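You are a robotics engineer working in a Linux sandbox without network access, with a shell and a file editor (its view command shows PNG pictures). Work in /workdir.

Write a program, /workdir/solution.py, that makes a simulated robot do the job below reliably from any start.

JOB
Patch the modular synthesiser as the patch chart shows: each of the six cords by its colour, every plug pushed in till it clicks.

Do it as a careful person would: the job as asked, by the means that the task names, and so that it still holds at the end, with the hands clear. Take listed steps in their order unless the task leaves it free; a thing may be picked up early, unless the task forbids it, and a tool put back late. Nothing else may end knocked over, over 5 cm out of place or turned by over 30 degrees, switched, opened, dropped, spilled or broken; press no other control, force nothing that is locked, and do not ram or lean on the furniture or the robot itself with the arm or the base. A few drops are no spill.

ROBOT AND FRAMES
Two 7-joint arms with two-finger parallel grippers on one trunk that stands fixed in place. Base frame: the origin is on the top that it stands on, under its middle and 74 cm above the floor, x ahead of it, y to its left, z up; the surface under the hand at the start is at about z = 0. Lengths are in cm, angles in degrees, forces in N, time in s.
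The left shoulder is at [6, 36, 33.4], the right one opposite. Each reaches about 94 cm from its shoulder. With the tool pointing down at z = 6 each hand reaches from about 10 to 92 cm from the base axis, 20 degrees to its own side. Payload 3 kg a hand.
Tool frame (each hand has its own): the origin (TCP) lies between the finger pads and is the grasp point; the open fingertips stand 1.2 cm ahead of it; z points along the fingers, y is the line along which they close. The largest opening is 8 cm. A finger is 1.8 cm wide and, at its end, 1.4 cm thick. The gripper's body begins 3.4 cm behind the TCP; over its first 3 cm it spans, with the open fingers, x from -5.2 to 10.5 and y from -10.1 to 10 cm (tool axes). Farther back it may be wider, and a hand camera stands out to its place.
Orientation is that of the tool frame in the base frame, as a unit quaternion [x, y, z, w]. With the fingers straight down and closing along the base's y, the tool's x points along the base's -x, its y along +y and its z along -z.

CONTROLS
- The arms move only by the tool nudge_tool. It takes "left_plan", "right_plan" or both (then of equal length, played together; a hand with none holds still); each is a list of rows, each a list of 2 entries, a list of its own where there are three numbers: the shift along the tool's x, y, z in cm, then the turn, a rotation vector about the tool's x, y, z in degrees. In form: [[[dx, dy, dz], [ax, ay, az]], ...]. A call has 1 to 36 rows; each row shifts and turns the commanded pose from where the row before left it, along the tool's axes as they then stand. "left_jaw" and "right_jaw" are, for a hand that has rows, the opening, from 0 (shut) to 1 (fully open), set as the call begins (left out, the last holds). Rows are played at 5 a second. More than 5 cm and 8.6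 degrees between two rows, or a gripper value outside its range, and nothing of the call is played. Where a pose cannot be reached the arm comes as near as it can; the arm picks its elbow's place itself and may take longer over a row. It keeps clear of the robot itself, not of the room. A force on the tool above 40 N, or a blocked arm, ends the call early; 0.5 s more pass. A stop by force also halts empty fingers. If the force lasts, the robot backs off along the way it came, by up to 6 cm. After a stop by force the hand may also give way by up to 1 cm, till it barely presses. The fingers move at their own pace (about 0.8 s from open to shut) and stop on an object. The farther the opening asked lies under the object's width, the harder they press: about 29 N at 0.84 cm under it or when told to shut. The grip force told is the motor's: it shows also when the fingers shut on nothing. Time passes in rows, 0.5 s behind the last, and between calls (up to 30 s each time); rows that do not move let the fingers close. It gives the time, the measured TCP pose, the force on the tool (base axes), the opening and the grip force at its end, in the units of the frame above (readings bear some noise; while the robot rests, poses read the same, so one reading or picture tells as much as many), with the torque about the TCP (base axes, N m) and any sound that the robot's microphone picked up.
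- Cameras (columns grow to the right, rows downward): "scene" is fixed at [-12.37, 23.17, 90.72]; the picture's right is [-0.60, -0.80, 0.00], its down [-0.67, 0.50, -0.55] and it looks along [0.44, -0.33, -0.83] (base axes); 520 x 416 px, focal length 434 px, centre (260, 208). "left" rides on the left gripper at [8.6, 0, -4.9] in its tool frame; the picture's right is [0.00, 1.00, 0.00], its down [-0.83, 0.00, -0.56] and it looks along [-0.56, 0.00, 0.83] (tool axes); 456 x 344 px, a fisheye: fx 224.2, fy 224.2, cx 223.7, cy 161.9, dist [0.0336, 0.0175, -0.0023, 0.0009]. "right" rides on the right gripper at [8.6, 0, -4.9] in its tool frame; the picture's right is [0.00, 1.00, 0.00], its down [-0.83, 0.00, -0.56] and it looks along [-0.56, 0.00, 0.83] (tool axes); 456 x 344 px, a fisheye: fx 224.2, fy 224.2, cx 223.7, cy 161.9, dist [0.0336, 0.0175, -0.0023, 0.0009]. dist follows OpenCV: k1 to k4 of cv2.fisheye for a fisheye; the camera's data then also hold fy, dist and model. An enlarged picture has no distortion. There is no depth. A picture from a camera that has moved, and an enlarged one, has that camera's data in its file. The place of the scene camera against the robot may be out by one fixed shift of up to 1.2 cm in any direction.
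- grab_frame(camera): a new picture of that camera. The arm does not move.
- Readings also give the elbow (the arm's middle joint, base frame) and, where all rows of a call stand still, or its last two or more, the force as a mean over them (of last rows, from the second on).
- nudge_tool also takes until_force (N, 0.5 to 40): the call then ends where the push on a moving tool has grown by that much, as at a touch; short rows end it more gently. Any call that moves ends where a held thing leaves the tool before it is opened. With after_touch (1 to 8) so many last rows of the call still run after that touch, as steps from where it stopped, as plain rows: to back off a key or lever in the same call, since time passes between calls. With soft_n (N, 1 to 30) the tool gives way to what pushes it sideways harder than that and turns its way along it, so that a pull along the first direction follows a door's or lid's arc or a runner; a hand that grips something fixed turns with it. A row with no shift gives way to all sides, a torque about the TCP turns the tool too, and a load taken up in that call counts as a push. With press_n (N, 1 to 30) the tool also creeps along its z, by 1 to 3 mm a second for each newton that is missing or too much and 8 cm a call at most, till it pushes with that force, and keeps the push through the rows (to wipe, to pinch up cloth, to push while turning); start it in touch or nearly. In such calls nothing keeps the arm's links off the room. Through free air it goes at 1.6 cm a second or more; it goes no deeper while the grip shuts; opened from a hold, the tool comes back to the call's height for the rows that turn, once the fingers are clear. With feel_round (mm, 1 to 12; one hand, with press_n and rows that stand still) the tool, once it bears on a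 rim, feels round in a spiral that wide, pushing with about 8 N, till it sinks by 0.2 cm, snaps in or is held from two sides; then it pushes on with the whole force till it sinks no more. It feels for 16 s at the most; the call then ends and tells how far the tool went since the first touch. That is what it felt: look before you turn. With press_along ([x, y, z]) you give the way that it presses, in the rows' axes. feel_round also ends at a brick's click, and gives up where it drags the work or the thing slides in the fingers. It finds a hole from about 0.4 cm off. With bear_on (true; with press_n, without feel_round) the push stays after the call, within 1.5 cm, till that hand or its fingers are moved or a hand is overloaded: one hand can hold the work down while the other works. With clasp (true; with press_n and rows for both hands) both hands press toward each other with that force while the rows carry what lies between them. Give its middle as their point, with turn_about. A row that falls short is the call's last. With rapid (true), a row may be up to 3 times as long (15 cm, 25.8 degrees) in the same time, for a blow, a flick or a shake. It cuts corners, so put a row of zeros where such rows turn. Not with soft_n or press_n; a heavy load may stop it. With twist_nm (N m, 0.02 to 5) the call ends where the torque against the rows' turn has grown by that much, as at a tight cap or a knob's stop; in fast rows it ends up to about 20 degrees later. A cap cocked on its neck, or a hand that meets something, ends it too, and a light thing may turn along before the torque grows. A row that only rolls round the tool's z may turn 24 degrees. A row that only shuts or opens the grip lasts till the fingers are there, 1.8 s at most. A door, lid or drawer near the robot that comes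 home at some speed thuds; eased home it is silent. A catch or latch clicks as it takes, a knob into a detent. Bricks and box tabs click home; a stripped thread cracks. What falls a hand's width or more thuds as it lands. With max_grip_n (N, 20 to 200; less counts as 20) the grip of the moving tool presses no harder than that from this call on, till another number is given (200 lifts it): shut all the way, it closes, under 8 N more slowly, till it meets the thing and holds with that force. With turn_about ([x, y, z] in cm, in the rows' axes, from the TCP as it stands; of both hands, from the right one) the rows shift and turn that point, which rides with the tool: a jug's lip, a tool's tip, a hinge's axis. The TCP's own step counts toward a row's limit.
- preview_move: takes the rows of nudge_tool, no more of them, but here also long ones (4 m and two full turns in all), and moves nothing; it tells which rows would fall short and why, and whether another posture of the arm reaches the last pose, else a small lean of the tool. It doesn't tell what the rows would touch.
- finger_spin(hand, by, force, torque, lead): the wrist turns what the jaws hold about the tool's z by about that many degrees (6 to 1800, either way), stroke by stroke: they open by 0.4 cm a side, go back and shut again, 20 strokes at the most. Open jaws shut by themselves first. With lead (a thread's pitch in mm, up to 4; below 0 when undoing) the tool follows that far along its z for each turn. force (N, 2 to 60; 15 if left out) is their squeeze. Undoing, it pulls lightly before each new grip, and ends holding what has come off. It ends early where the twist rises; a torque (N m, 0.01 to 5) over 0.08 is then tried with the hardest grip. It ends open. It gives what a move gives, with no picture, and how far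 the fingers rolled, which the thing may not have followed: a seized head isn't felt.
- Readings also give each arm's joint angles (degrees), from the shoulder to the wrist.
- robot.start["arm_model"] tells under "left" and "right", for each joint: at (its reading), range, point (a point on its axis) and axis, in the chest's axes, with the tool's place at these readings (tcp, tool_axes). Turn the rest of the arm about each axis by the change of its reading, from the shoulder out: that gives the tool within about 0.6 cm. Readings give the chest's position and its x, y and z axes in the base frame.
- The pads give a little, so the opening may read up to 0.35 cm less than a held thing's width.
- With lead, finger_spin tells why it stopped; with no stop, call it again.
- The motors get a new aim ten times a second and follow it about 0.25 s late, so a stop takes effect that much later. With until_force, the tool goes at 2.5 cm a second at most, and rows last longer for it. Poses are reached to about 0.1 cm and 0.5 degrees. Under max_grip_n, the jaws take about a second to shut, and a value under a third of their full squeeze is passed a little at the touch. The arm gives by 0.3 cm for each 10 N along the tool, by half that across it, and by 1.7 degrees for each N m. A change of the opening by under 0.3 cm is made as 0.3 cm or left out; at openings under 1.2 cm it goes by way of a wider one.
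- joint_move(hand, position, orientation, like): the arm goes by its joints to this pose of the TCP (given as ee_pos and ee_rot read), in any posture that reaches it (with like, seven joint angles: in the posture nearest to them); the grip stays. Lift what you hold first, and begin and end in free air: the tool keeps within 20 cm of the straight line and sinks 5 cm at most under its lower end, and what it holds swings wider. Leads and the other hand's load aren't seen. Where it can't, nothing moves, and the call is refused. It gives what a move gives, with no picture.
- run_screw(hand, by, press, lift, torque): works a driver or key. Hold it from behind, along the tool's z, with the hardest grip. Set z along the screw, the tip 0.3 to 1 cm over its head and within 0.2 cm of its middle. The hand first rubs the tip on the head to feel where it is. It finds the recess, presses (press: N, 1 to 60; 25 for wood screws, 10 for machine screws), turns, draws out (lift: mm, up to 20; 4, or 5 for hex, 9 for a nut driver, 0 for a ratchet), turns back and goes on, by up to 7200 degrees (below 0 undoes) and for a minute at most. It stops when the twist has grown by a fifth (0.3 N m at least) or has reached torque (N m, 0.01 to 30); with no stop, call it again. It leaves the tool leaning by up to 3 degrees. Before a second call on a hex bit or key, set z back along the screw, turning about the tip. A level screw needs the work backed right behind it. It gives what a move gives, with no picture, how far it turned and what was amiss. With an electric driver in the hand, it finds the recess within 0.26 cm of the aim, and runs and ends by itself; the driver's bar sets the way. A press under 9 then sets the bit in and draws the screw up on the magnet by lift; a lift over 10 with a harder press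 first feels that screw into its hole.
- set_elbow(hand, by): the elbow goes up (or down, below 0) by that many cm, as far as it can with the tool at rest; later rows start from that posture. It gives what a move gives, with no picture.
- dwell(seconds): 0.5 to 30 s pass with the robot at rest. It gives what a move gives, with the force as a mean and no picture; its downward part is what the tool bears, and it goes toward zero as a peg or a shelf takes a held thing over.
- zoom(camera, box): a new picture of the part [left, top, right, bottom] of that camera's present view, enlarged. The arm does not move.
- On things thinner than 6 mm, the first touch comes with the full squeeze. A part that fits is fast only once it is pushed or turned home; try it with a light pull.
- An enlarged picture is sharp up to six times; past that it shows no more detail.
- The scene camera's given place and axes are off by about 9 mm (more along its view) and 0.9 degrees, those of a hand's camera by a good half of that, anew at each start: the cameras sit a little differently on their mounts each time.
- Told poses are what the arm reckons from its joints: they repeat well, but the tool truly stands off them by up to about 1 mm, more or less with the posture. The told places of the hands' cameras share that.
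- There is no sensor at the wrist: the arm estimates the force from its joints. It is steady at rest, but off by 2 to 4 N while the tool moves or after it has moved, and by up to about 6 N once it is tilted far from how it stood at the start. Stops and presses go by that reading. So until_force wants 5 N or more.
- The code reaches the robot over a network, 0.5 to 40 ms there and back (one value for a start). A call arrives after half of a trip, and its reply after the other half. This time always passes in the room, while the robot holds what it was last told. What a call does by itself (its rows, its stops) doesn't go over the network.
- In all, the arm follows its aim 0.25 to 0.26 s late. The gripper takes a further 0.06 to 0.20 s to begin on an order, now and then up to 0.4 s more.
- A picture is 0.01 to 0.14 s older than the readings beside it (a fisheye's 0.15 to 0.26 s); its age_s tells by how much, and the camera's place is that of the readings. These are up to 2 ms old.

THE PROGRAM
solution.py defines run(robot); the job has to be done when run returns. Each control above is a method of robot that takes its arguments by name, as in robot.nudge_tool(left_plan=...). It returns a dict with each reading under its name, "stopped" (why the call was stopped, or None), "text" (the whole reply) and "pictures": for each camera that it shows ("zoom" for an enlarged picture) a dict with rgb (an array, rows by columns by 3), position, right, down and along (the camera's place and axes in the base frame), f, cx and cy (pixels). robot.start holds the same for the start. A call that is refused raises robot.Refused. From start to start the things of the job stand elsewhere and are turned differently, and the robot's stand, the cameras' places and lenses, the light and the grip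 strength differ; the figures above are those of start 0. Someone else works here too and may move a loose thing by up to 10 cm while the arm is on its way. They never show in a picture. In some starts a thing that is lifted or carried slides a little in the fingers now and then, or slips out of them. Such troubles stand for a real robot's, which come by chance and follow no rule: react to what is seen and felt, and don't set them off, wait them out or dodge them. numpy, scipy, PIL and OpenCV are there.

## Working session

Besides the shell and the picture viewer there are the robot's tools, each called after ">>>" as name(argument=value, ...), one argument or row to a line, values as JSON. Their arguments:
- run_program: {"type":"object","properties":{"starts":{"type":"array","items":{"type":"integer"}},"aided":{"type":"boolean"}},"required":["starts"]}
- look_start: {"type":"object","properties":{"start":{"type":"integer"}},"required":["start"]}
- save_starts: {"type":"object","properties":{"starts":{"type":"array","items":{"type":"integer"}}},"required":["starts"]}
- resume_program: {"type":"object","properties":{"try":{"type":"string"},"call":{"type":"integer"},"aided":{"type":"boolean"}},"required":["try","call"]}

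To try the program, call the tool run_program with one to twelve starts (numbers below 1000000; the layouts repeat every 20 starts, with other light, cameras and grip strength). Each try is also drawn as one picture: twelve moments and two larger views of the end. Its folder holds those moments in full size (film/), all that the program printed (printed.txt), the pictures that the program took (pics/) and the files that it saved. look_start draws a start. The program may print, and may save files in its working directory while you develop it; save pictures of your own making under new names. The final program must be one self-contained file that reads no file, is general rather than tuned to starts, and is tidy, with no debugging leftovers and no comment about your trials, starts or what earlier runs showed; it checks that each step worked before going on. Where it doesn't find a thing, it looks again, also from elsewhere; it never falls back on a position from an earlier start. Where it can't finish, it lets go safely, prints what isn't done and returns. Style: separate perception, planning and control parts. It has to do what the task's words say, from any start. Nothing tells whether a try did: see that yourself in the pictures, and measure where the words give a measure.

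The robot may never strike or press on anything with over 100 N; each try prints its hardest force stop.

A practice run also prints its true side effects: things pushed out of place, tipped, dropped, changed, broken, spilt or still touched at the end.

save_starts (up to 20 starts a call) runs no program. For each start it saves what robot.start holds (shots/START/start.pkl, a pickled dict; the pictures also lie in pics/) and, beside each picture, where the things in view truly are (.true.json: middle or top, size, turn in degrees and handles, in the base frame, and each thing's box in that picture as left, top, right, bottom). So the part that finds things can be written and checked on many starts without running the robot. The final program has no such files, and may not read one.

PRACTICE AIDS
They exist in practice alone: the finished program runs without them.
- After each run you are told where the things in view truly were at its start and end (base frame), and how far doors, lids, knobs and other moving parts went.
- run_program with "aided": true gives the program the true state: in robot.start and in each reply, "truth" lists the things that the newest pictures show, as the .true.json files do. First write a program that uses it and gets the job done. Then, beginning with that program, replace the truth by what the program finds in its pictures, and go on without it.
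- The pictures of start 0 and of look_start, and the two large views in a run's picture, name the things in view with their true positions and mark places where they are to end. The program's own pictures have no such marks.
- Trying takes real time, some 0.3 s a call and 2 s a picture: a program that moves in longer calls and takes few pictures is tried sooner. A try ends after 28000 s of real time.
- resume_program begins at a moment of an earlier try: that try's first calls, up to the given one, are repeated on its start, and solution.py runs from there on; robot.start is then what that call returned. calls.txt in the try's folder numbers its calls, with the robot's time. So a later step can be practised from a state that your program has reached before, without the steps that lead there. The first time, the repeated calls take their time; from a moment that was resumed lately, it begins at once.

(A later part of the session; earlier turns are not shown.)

>>> run_program(
  starts=[42,43,44,45,46,50,51,54],
  aided=true,
)

```text
start 42: the program ran to its end; ended at 1867 s after 1156 calls; force stops 0; side effects: none; picture: runs/023_start42/film.png
truly, at the start (base frame, cm): red patch cord middle [27.3, 44.2, 0.2]; red patch plug middle [20.5, 35.6, 0.6], turned 154.0 degrees; red patch plug middle [24.0, 33.7, 0.6], turned 154.0 degrees; yellow patch cord middle [32.0, 55.2, 0.3]; yellow patch plug middle [28.6, 44.7, 0.6], turned -43.0 degrees; yellow patch plug middle [32.6, 44.2, 0.6], turned -8.0 degrees; blue patch cord middle [49.6, 42.6, 0.2]; blue patch plug middle [47.3, 31.8, 0.6], turned 179.0 degrees; blue patch plug middle [51.3, 31.7, 0.6], turned -2.0 degrees; green patch cord middle [9.5, -18.6, 0.2]; green patch plug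 middle [14.2, -8.6, 0.6], turned -36.0 degrees; green patch plug middle [17.5, -11.0, 0.6], turned 144.0 degrees; orange patch cord middle [27.8, -24.4, 0.2]; orange patch plug middle [29.8, -13.5, 0.6], turned -22.0 degrees; orange patch plug middle [33.6, -15.0, 0.6], turned -21.0 degrees; purple patch cord middle [49.5, -20.9, 0.2]
truly, at the end (base frame, cm): red patch cord middle [37.1, 30.7, 9.3]; red patch plug middle [32.3, 24.9, 6.2], turned 115.0 degrees; red patch plug middle [32.3, 31.7, 6.2], turned -91.0 degrees; yellow patch cord middle [34.8, 26.3, 10.1]; yellow patch plug middle [28.5, 28.3, 6.2], turned 73.0 degrees; yellow patch plug middle [32.3, 18.1, 6.2], turned 6.0 degrees; blue patch cord middle [33.9, 12.7, 10.2]; blue patch plug middle [28.5, 23.2, 6.2], turned -180.0 degrees; blue patch plug middle [28.5, 2.8, 6.2], turned 137.0 degrees; green patch cord middle [37.6, 3.2, 8.0]; green patch plug middle [32.3, 7.9, 6.2], turned -72.0 degrees; green patch plug middle [32.3, 4.5, 6.2], turned -43.0 degrees; orange patch cord middle [34.3, -6.6, 9.2]; orange patch plug middle [32.3, 1.1, 6.2], turned -10.0 degrees; orange patch plug middle [32.3, -2.3, 6.2], turned -30.0 degrees; purple patch cord middle [32.6, 5.3, 10.3]
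The yellow cord: it does not lie where it did.
The blue cord: it does not lie where it did.
The blue cord: it does not lie where it did.
The purple cord: it does not lie where it did.
The purple cord: it does not lie where it did.
The purple cord: it does not lie where it did.
The purple cord: it does not lie where it did.
The purple cord: it does not lie where it did.
The purple cord: it does not lie where it did.
The purple cord: it does not lie where it did.

start 43: the program ran to its end; ended at 1837 s after 1213 calls; force stops 8, the hardest at 68 N; side effects: none; picture: runs/023_start43/film.png
truly, at the start (base frame, cm): red patch cord middle [8.7, 9.7, 0.2]; red patch plug middle [11.5, -0.9, 0.6], turned -154.0 degrees; red patch plug middle [15.1, 0.8, 0.6], turned -155.0 degrees; yellow patch cord middle [22.1, 20.2, 0.2]; yellow patch plug middle [23.0, 9.2, 0.6], turned 15.0 degrees; yellow patch plug middle [26.9, 10.3, 0.6], turned 15.0 degrees; blue patch cord middle [37.9, 23.0, 0.2]; blue patch plug middle [40.7, 12.3, 0.6], turned -155.0 degrees; blue patch plug middle [44.3, 14.0, 0.6], turned 25.0 degrees; green patch cord middle [19.5, -54.7, 0.2]; green patch plug middle [19.4, -43.7, 0.6], turned -10.0 degrees; green patch plug middle [23.4, -44.4, 0.6], turned 170.0 degrees; orange patch cord middle [26.7, -52.8, 0.2]; orange patch plug middle [27.2, -41.8, 0.6], turned -13.0 degrees; orange patch plug middle [31.1, -42.7, 0.6], turned -13.0 degrees; purple patch cord middle [43.8, -59.0, 0.2]
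truly, at the end (base frame, cm): red patch cord middle [27.3, 1.4, 7.2]; red patch plug middle [32.3, 1.7, 6.3], turned -98.0 degrees; red patch plug middle [32.3, -5.1, 6.3], turned -11.0 degrees; yellow patch cord middle [30.2, -2.9, 8.7]; yellow patch plug middle [28.5, -1.7, 6.2], turned 123.0 degrees; yellow patch plug middle [32.3, -11.9, 6.2], turned 6.0 degrees; blue patch cord middle [37.7, 32.7, 0.5]; blue patch plug middle [33.3, 31.8, 0.7], turned 22.0 degrees; blue patch plug middle [40.2, 17.7, 0.6], turned 149.0 degrees; green patch cord middle [35.7, -20.6, 11.7]; green patch plug middle [32.3, -25.5, 6.2], turned -22.0 degrees; green patch plug middle [32.3, -22.1, 6.2], turned 51.0 degrees; orange patch cord middle [36.9, -34.9, 8.9]; orange patch plug middle [32.3, -28.9, 6.2], turned 8.0 degrees; orange patch plug middle [32.3, -32.3, 6.2], turned -120.0 degrees; purple patch cord middle [35.2, -41.3, 4.1]
nd fell short (stopped in row 11 (right hand): the force on the tool passed its limit at 65 N (the readings are from after the stop); the commanded pose is now the measured one).
Putting down the yellow cord: the right arm was stopped (stopped (right hand): the force on the tool passed its limit at 51 N (the readings are from after the stop); the commanded pose is now the measured one).
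Putting down the yellow cord: the right arm was stopped (stopped (right hand): the force on the tool passed its limit at 57 N (the readings are from after the stop); the commanded pose is now the measured one).
Putting down the yellow cord: the right arm was stopped (stopped (right hand): the force on the tool passed its limit at 68 N (the readings are from after the stop); the commanded pose is now the measured one).
Putting down the yellow cord: the right arm was stopped (stopped (right hand): the force on the tool passed its limit at 49 N (the readings are from after the stop); the commanded pose is now the measured one).
Can't look at part of the table: no camera can get there.
The blue cord: the plug sits badly in the fingers.
The blue cord: the fingers closed on something else.
The blue cord: it does not lie where it did.
The blue cord: it does not lie where it did.
The purple cord: it does not lie where it did.
The purple cord: it does not lie where it did.
The purple cord: it does not lie where it did.
The purple cord: it does not lie where it did.
The purple cord: something is in the way of the fingers.
The blue cord: it does not lie where it did.
The blue cord: it does not lie where it did.
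The blue cord: it does not lie where it did.
The blue cord: it does not lie where it did.
The blue cord: it does not lie where it did.
The blue cord: it does not lie where it did.
The blue cord: it does not lie where it did.
The blue cord: it does not lie where it did.
The purple cord: it does not lie where it did.
The purple cord: it does not lie where it did.
The purple cord: it does not lie where it did.
The purple cord: it does not lie where it did.
The purple cord: the left hand fell short (out of reach).
The purple cord: the left hand fell short (out of reach).
The purple cord: the left hand fell short (out of reach).
The purple cord: the left hand fell short (out of reach).
The purple cord: the left hand fell short (out of reach).
The purple cord: the left hand fell short (out of reach).
The purple cord: the left hand fell short (out of reach).
Not patched: blue, purple

start 44: the program ran to its end; ended at 2297 s after 1505 calls; force stops 0; side effects: none; picture: runs/023_start44/film.png
truly, at the start (base frame, cm): red patch cord middle [12.9, 17.5, 0.2]; red patch plug middle [13.5, 6.5, 0.6], turned -166.0 degrees; red patch plug middle [17.4, 7.5, 0.6], turned -166.0 degrees; yellow patch cord middle [33.9, 25.7, 0.2]; yellow patch plug middle [28.6, 16.1, 0.6], turned -19.0 degrees; yellow patch plug middle [32.4, 14.8, 0.6], turned -19.0 degrees; blue patch cord middle [43.5, 19.9, 0.2]; blue patch plug middle [45.6, 9.1, 0.6], turned -158.0 degrees; blue patch plug middle [49.4, 10.6, 0.6], turned 22.0 degrees; green patch cord middle [19.4, -58.3, 0.3]; green patch plug middle [16.0, -48.3, 0.6], turned -1.0 degrees; green patch plug middle [21.0, -46.8, 0.6], turned -105.0 degrees; orange patch cord middle [21.9, -53.8, 0.2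]; orange patch plug middle [25.5, -43.4, 0.6], turned 151.0 degrees; orange patch plug middle [29.0, -45.3, 0.6], turned -27.0 degrees; purple patch cord middle [40.9, -55.3, 0.2]
truly, at the end (base frame, cm): red patch cord middle [38.0, -3.5, 8.5]; red patch plug middle [32.3, -5.1, 6.2], turned 146.0 degrees; red patch plug middle [32.3, 1.7, 6.2], turned -152.0 degrees; yellow patch cord middle [31.3, -2.1, 8.6]; yellow patch plug middle [28.5, -1.7, 6.2], turned -75.0 degrees; yellow patch plug middle [32.3, -11.9, 6.3], turned 25.0 degrees; blue patch cord middle [33.1, -16.9, 10.2]; blue patch plug middle [28.5, -27.2, 6.2], turned 167.0 degrees; blue patch plug middle [28.5, -6.8, 6.2], turned 132.0 degrees; green patch cord middle [37.1, -22.9, 7.8]; green patch plug middle [32.3, -22.1, 6.2], turned 94.0 degrees; green patch plug middle [32.3, -25.5, 6.2], turned -47.0 degrees; orange patch cord middle [37.2, -34.4, 9.6]; orange patch plug middle [32.3, -28.9, 6.2], turned 38.0 degrees; orange patch plug middle [32.3, -32.3, 6.2], turned 51.0 degrees; purple patch cord middle [46.3, -21.3, 1.1]
The green cord: something is in the way of the fingers.
The green cord: something is in the way of the fingers.
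The green cord: something is in the way of the fingers.
The green cord: something is in the way of the fingers.
The blue cord: the pin does not find the hole.
The blue cord: it does not lie where it did.
The blue cord: it does not lie where it did.
The blue cord: it does not lie where it did.
The blue cord: it does not lie where it did.
The blue cord: it does not lie where it did.
The purple cord: it does not lie where it did.
The purple cord: it does not lie where it did.
The purple cord: it does not lie where it did.
The purple cord: it does not lie where it did.
The purple cord: it does not lie where it did.
The green cord: it does not lie where it did.
The blue cord: it does not lie where it did.
The blue cord: the fingers closed on something else.
The blue cord: it does not lie where it did.
Can't look at part of the table: no camera can get there.
The purple cord: no hand can take it.
Can't look at part of the table: no camera can get there.
The purple cord: no hand can take it.
Can't look at part of the table: no camera can get there.
The purple cord: no hand can take it.
Can't look at part of the table: no camera can get there.
The purple cord: no hand can take it.
Can't look at part of the table: no camera can get there.
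The purple cord: no hand can take it.
Can't look at part of the table: no camera can get there.
The purple cord: no hand can take it.
Can't look at part of the table: no camera can get there.
The purple cord: no hand can take it.
Can't look at part of the table: no camera can get there.
The purple cord: no hand can take it.
Can't look at part of the table: no camera can get there.
The purple cord: no hand can take it.
Can't look at part of the table: no camera can get there.
The purple cord: no hand can take it.
Can't look at part of the table: no camera can get there.
The purple cord: no hand can take it.
Can't look at part of the table: no camera can get there.
The purple cord: no hand can take it.
Not patched: purple

start 45: the program ran to its end; ended at 1776 s after 1163 calls; force stops 1, the hardest at 80 N; side effects: none; picture: runs/023_start45/film.png
truly, at the start (base frame, cm): red patch cord middle [19.0, 19.0, 0.2]; red patch plug middle [18.2, 8.0, 0.6], turned -173.0 degrees; red patch plug middle [22.1, 8.5, 0.6], turned -174.0 degrees; yellow patch cord middle [26.5, 20.6, 0.2]; yellow patch plug middle [26.0, 9.6, 0.6], turned 8.0 degrees; yellow patch plug middle [29.9, 10.1, 0.6], turned 7.0 degrees; blue patch cord middle [46.2, 23.8, 0.2]; blue patch plug middle [46.6, 12.8, 0.6], turned -167.0 degrees; blue patch plug middle [50.5, 13.7, 0.6], turned 12.0 degrees; green patch cord middle [21.2, -52.5, 0.2]; green patch plug middle [12.9, -45.4, 0.6], turned 39.0 degrees; green patch plug middle [16.0, -42.8, 0.6], turned -140.0 degrees; orange patch cord middle [26.8, -54.9, 0.4]; orange patch plug middle [29.7, -44.3, 0.6], turned 157.0 degrees; orange patch plug middle [33.3, -46.0, 0.6], turned 155.0 degrees; purple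 patch cord middle [39.9, -59.6, 0.2]
truly, at the end (base frame, cm): red patch cord middle [37.7, 1.2, 7.8]; red patch plug middle [32.3, 1.7, 6.2], turned -135.0 degrees; red patch plug middle [32.3, -5.1, 6.2], turned -48.0 degrees; yellow patch cord middle [36.2, -3.7, 7.7]; yellow patch plug middle [28.5, -1.7, 6.2], turned -161.0 degrees; yellow patch plug middle [32.3, -11.9, 6.2], turned -80.0 degrees; blue patch cord middle [33.1, -22.1, 9.1]; blue patch plug middle [28.5, -27.2, 6.2], turned 147.0 degrees; blue patch plug middle [27.9, -8.9, 5.6], turned -6.0 degrees; green patch cord middle [33.9, -20.9, 8.7]; green patch plug middle [32.3, -25.5, 6.2], turned -52.0 degrees; green patch plug middle [32.3, -22.1, 6.2], turned -153.0 degrees; orange patch cord middle [35.4, -36.1, 9.8]; orange patch plug middle [32.3, -32.3, 6.2], turned 139.0 degrees; orange patch plug middle [32.3, -28.9, 6.3], turned -160.0 degrees; purple patch cord middle [33.2, -38.8, 6.7]
The blue cord: it does not lie where it did.
The blue cord: it does not lie where it did.
The blue cord: it does not lie where it did.
The blue cord: it does not lie where it did.
The blue cord: it does not lie where it did.
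The purple cord: it does not lie where it did.
The purple cord: it does not lie where it did.
The purple cord: it does not lie where it did.
The purple cord: the left hand fell short (out of reach).
The blue cord: it does not lie where it did.
The blue cord: it does not lie where it did.
The blue cord: it does not lie where it did.
The blue cord: it does not lie where it did.
The blue cord: the left hand has lost the barrel.
The purple cord: it does not lie where it did.
The purple cord: it does not lie where it did.
The purple cord: it does not lie where it did.
The purple cord: it does not lie where it did.
The purple cord: it does not lie where it did.
The purple cord: the left hand fell short (out of reach).
The purple cord: the left hand fell short (out of reach).
The purple cord: the left hand fell short (out of reach).
The purple cord: it does not lie where it did.
The purple cord: it does not lie where it did.
Not patched: purple

start 46: the program ran to its end; ended at 1904 s after 1140 calls; force stops 4, the hardest at 524 N; side effects: none; picture: runs/023_start46/film.png
truly, at the start (base frame, cm): red patch cord middle [23.0, 30.1, 0.2]; red patch plug middle [22.2, 19.2, 0.6], turned -173.0 degrees; red patch plug middle [26.1, 19.6, 0.6], turned -174.0 degrees; yellow patch cord middle [34.2, 30.5, 0.2]; yellow patch plug middle [30.5, 20.4, 0.6], turned -15.0 degrees; yellow patch plug middle [34.2, 19.3, 0.6], turned 172.0 degrees; blue patch cord middle [38.8, 33.1, 0.4]; blue patch plug middle [43.1, 22.9, 0.6], turned 28.0 degrees; blue patch plug middle [46.0, 25.1, 0.6], turned 32.0 degrees; green patch cord middle [22.5, -36.0, 0.2]; green patch plug middle [19.9, -25.3, 0.6], turned 3.0 degrees; green patch plug middle [23.9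, -25.1, 0.6], turned -176.0 degrees; orange patch cord middle [31.1, -45.6, 0.2]; orange patch plug middle [28.0, -35.1, 0.6], turned 6.0 degrees; orange patch plug middle [32.0, -34.6, 0.6], turned 6.0 degrees; purple patch cord middle [44.3, -49.2, 0.2]
truly, at the end (base frame, cm): red patch cord middle [37.9, 9.3, 8.7]; red patch plug middle [32.3, 11.7, 6.2], turned 28.0 degrees; red patch plug middle [32.3, 4.9, 6.2], turned -161.0 degrees; yellow patch cord middle [28.1, 5.3, 8.6]; yellow patch plug middle [28.5, 8.3, 6.2], turned -101.0 degrees; yellow patch plug middle [32.3, -1.9, 6.2], turned -10.0 degrees; blue patch cord middle [33.6, -5.9, 8.2]; blue patch plug middle [28.5, 3.2, 6.2], turned -140.0 degrees; blue patch plug middle [28.5, -17.2, 6.2], turned -148.0 degrees; green patch cord middle [28.9, -18.8, 7.9]; green patch plug middle [32.3, -15.5, 6.3], turned 18.0 degrees; green patch plug middle [32.3, -12.1, 6.2], turned -55.0 degrees; orange patch cord middle [29.5, -23.7, 7.0]; orange patch plug middle [32.3, -22.3, 6.2], turned -27.0 degrees; orange patch plug middle [32.3, -18.9, 6.2], turned -129.0 degrees; purple patch cord middle [31.9, -26.4, 6.2]
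The orange cord: the right hand fell short (out of reach).
The blue cord: it does not lie where it did.
The blue cord: it does not lie where it did.
The blue cord: it does not lie where it did.
The purple cord: it does not lie where it did.
The purple cord: it does not lie where it did.
The purple cord: it does not lie where it did.
The purple cord: it does not lie where it did.
The purple cord: the plug does not click.
The purple cord: the left hand has lost the barrel.
The purple cord: it does not lie where it did.
The purple cord: it does not lie where it did.
The purple cord: it does not lie where it did.
The purple cord: it does not lie where it did.
The purple cord: the left hand has lost the barrel.
The purple cord: the left hand has lost the barrel.
The purple cord: the left hand has lost the barrel.
The purple cord: the left hand has lost the barrel.
The purple cord: the left hand has lost the barrel.
Not patched: purple

start 50: the program ran to its end; ended at 1906 s after 1233 calls; force stops 1, the hardest at 40 N; side effects: none; picture: runs/023_start50/film.png
truly, at the start (base frame, cm): red patch cord middle [5.4, 16.9, 0.2]; yellow patch cord middle [33.4, 22.0, 0.2]; yellow patch plug middle [30.8, 11.3, 0.6], turned -4.0 degrees; yellow patch plug middle [34.8, 11.0, 0.6], turned -4.0 degrees; blue patch cord middle [47.1, 17.1, 0.2]; blue patch plug middle [46.4, 6.1, 0.6], turned -173.0 degrees; blue patch plug middle [50.4, 6.6, 0.6], turned 7.0 degrees; green patch cord middle [20.0, -51.8, 0.2]; green patch plug middle [22.0, -41.0, 0.6], turned -21.0 degrees; green patch plug middle [25.8, -42.4, 0.6], turned 159.0 degrees; orange patch cord middle [32.2, -55.4, 0.2]; orange patch plug middle [30.0, -44.6, 0.6], turned 0.0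 degrees; orange patch plug middle [34.0, -44.5, 0.6], turned 1.0 degrees; purple patch cord middle [41.5, -52.9, 0.2]; purple patch plug middle [39.1, -42.1, 0.6], turned 2.0 degrees; purple patch plug middle [43.1, -42.0, 0.6], turned 2.0 degrees
truly, at the end (base frame, cm): red patch cord middle [38.2, 0.5, 10.4]; red patch plug middle [32.3, -5.1, 6.2], turned 46.0 degrees; red patch plug middle [32.3, 1.7, 6.2], turned -22.0 degrees; yellow patch cord middle [33.9, -7.5, 9.3]; yellow patch plug middle [32.3, -11.9, 6.2], turned 175.0 degrees; yellow patch plug middle [28.5, -1.7, 6.2], turned 103.0 degrees; blue patch cord middle [33.4, -16.5, 10.4]; blue patch plug middle [28.5, -27.2, 6.2], turned 94.0 degrees; blue patch plug middle [28.5, -6.8, 6.3], turned 59.0 degrees; green patch cord middle [36.3, -28.9, 9.6]; green patch plug middle [32.3, -22.1, 6.2], turned -1.0 degrees; green patch plug middle [32.3, -25.5, 6.2], turned -29.0 degrees; orange patch cord middle [34.7, -36.6, 10.5]; orange patch plug middle [32.3, -28.9, 6.2], turned 13.0 degrees; orange patch plug middle [32.3, -32.3, 6.2], turned -25.0 degrees; purple patch cord middle [40.5, -49.0, 0.6]
The green cord: something is in the way of the fingers.
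The green cord: something is in the way of the fingers.
The green cord: something is in the way of the fingers.
The green cord: something is in the way of the fingers.
The green cord: something is in the way of the fingers.
The green cord: something is in the way of the fingers.
The orange cord: the fingers closed on something else.
The orange cord: the right hand fell short (out of reach).
The orange cord: the right hand fell short (out of reach).
The orange cord: the right hand fell short (out of reach).
The blue cord: it does not lie where it did.
The blue cord: it does not lie where it did.
The blue cord: it does not lie where it did.
The blue cord: it does not lie where it did.
The blue cord: it does not lie where it did.
The purple cord: it does not lie where it did.
The purple cord: it does not lie where it did.
The purple cord: it does not lie where it did.
The purple cord: it does not lie where it did.
The purple cord: it does not lie where it did.
The blue cord: it does not lie where it did.
The purple cord: it does not lie where it did.
The purple cord: it does not lie where it did.
The purple cord: it does not lie where it did.
The purple cord: it does not lie where it did.
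The purple cord: it does not lie where it did.
The purple cord: it does not lie where it did.
The purple cord: it does not lie where it did.
The purple cord: it does not lie where it did.
The purple cord: it does not lie where it did.
Not patched: purple

start 51: the program ran to its end; ended at 1777 s after 1126 calls; force stops 0; side effects: none; picture: runs/023_start51/film.png
truly, at the start (base frame, cm): red patch cord middle [26.2, 20.8, 0.2]; red patch plug middle [20.4, 11.5, 0.6], turned -45.0 degrees; red patch plug middle [24.1, 10.0, 0.6], turned -22.0 degrees; yellow patch cord middle [29.5, 28.6, 0.4]; yellow patch plug middle [29.1, 17.6, 0.6], turned -96.0 degrees; yellow patch plug middle [33.0, 18.2, 0.6], turned -171.0 degrees; blue patch cord middle [35.1, 29.2, 0.8]; blue patch plug middle [40.2, 19.2, 0.6], turned 24.0 degrees; blue patch plug middle [42.6, 22.7, 0.6], turned 51.0 degrees; green patch cord middle [18.9, -39.6, 0.3]; green patch plug middle [16.6, -28.9, 0.6], turned -179.0 degrees; green patch plug middle [20.6, -28.8, 0.6], turned -179.0 degrees; orange patch cord middle [19.1, -49.6, 0.2]; orange patch plug middle [19.7, -38.6, 0.6], turned -14.0 degrees; orange patch plug middle [23.6, -39.5, 0.6], turned -14.0 degrees; purple patch cord middle [44.6, -49.4, 0.2]
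truly, at the end (base frame, cm): red patch cord middle [37.3, 6.5, 7.9]; red patch plug middle [32.3, 6.7, 6.2], turned -80.0 degrees; red patch plug middle [32.3, -0.1, 6.2], turned -114.0 degrees; yellow patch cord middle [29.9, -0.2, 8.6]; yellow patch plug middle [28.5, 3.3, 6.2], turned -86.0 degrees; yellow patch plug middle [32.3, -6.9, 6.2], turned -97.0 degrees; blue patch cord middle [31.5, -11.2, 9.6]; blue patch plug middle [28.5, -22.2, 6.2], turned -157.0 degrees; blue patch plug middle [28.5, -1.8, 6.2], turned -146.0 degrees; green patch cord middle [37.7, -19.1, 8.6]; green patch plug middle [32.3, -20.5, 6.2], turned 66.0 degrees; green patch plug middle [32.3, -17.1, 6.2], turned 164.0 degrees; orange patch cord middle [38.3, -27.7, 9.3]; orange patch plug middle [32.3, -23.9, 6.2], turned 24.0 degrees; orange patch plug middle [32.3, -27.3, 6.2], turned -43.0 degrees; purple patch cord middle [41.5, 16.3, 0.9]
The orange cord: something is in the way of the fingers.
The orange cord: something is in the way of the fingers.
The red cord: the right hand fell short (out of reach).
The red cord: the right hand fell short (out of reach).
The red cord: the right hand fell short (out of reach).
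The red cord: the right hand fell short (out of reach).
The red cord: the right hand fell short (out of reach).
The red cord: the right hand fell short (out of reach).
The yellow cord: something is in the way of the fingers.
The blue cord: it does not lie where it did.
The blue cord: the plug sits badly in the fingers.
The purple cord: it does not lie where it did.
The purple cord: the right hand fell short (out of reach).
The purple cord: it does not lie where it did.
The purple cord: it does not lie where it did.
The purple cord: it does not lie where it did.
The purple cord: it does not lie where it did.
The purple cord: it does not lie where it did.
The purple cord: it does not lie where it did.
The purple cord: it does not lie where it did.
The purple cord: it does not lie where it did.
The purple cord: it does not lie where it did.
The purple cord: it does not lie where it did.
The purple cord: it does not lie where it did.
The purple cord: it does not lie where it did.
The purple cord: it does not lie where it did.
Not patched: purple

start 54: the program ran to its end; ended at 2898 s after 1642 calls; force stops 6, the hardest at 51 N; side effects: none; picture: runs/023_start54/film.png
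truly, at the start (base frame, cm): red patch cord middle [20.7, 52.2, 0.2]; red patch plug middle [19.5, 41.3, 0.6], turned -176.0 degrees; red patch plug middle [23.5, 41.6, 0.6], turned -176.0 degrees; yellow patch cord middle [28.6, 51.7, 0.2]; yellow patch plug middle [27.4, 40.7, 0.6], turned 4.0 degrees; yellow patch plug middle [31.4, 41.0, 0.6], turned 4.0 degrees; blue patch cord middle [39.2, 54.0, 0.2]; blue patch plug middle [37.5, 43.2, 0.6], turned -178.0 degrees; blue patch plug middle [41.5, 43.2, 0.6], turned 1.0 degrees; orange patch cord middle [25.2, -13.0, 0.5]; orange patch plug middle [19.9, -7.4, 0.6], turned -165.0 degrees; orange patch plug middle [15.4, -5.5, 0.8], turned -78.0 degrees; purple patch cord middle [57.3, -23.7, 0.2]; purple patch plug middle [49.8, -15.7, 0.6], turned 32.0 degrees; purple patch plug middle [53.2, -13.5, 0.6], turned 32.0 degrees; modular synthesiser glide knob middle [36.2, 30.0, 5.8], turned to 135.0 degrees (shut 0.0, open 270.0)
truly, at the end (base frame, cm): red patch cord middle [38.1, 28.7, 8.9]; red patch plug middle [32.3, 24.9, 6.3], turned 111.0 degrees; red patch plug middle [32.3, 31.7, 6.3], turned 167.0 degrees; yellow patch cord middle [34.6, 26.3, 8.9]; yellow patch plug middle [32.3, 18.1, 6.2], turned 60.0 degrees; yellow patch plug middle [28.5, 28.3, 6.2], turned 85.0 degrees; blue patch cord middle [33.9, 12.4, 7.6]; blue patch plug middle [28.5, 23.2, 6.3], turned 135.0 degrees; blue patch plug middle [28.5, 2.8, 6.2], turned 118.0 degrees; green patch cord middle [34.5, -34.5, 1.2]; green patch plug middle [37.4, -28.4, 0.7], turned 114.0 degrees; green patch plug middle [31.8, -39.4, 0.7], turned 21.0 degrees; orange patch cord middle [38.3, -1.9, 8.2]; orange patch plug middle [32.3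, -2.3, 6.2], turned 61.0 degrees; orange patch plug middle [32.3, 1.1, 6.2], turned 25.0 degrees; purple patch cord middle [38.2, -31.8, 1.6]
truly, parts that move: modular synthesiser glide knob turns from 0 (shut) to 270 (open) degrees: 135 at the start, 135 to 135 on the way, 135 at the end
The orange cord: the plug sits badly in the fingers.
The orange cord: the plug sits badly in the fingers.
The blue cord: the right arm was stopped (stopped (right hand): the force on the tool passed its limit at 51 N (the readings are from after the stop); the commanded pose is now the measured one).
The purple cord: the right arm was stopped (stopped (right hand): the force on the tool passed its limit at 49 N (the readings are from after the stop); the commanded pose is now the measured one).
The purple cord: the right arm was stopped (stopped (right hand): the force on the tool passed its limit at 49 N (the readings are from after the stop); the commanded pose is now the measured one).
The purple cord: the right arm was stopped (stopped (right hand): the force on the tool passed its limit at 50 N (the readings are from after the stop); the commanded pose is now the measured one).
The purple cord: the right arm was stopped (stopped (right hand): the force on the tool passed its limit at 49 N (the readings are from after the stop); the commanded pose is now the measured one).
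The purple cord: it does not lie where it did.
The purple cord: it does not lie where it did.
The green cord: the plug does not click.
The green cord: it does not lie where it did.
The green cord: it does not lie where it did.
The green cord: it does not lie where it did.
The green cord: the fingers closed on something else.
The green cord: the plug does not click.
The purple cord: it does not lie where it did.
The purple cord: it does not lie where it did.
The purple cord: it does not lie where it did.
The purple cord: it does not lie where it did.
The purple cord: it does not lie where it did.
The purple cord: it does not lie where it did.
The purple cord: it does not lie where it did.
Not patched: green, purple
```

```bash
cd /workdir; ls runs | tail -20; wc -l dev/src/*
```

```text
017_start29
018_start20
018_start22
018_start25
018_start27
019_start20
019_start22
019_start25
019_start27
020_start22
021_start25
022_start25
023_start42
023_start43
023_start44
023_start45
023_start46
023_start50
023_start51
023_start54
   147 dev/src/10_base.py
   432 dev/src/20_see.py
   554 dev/src/30_plan.py
   148 dev/src/40_ctrl.py
   580 dev/src/50_task.py
  1861 total
```

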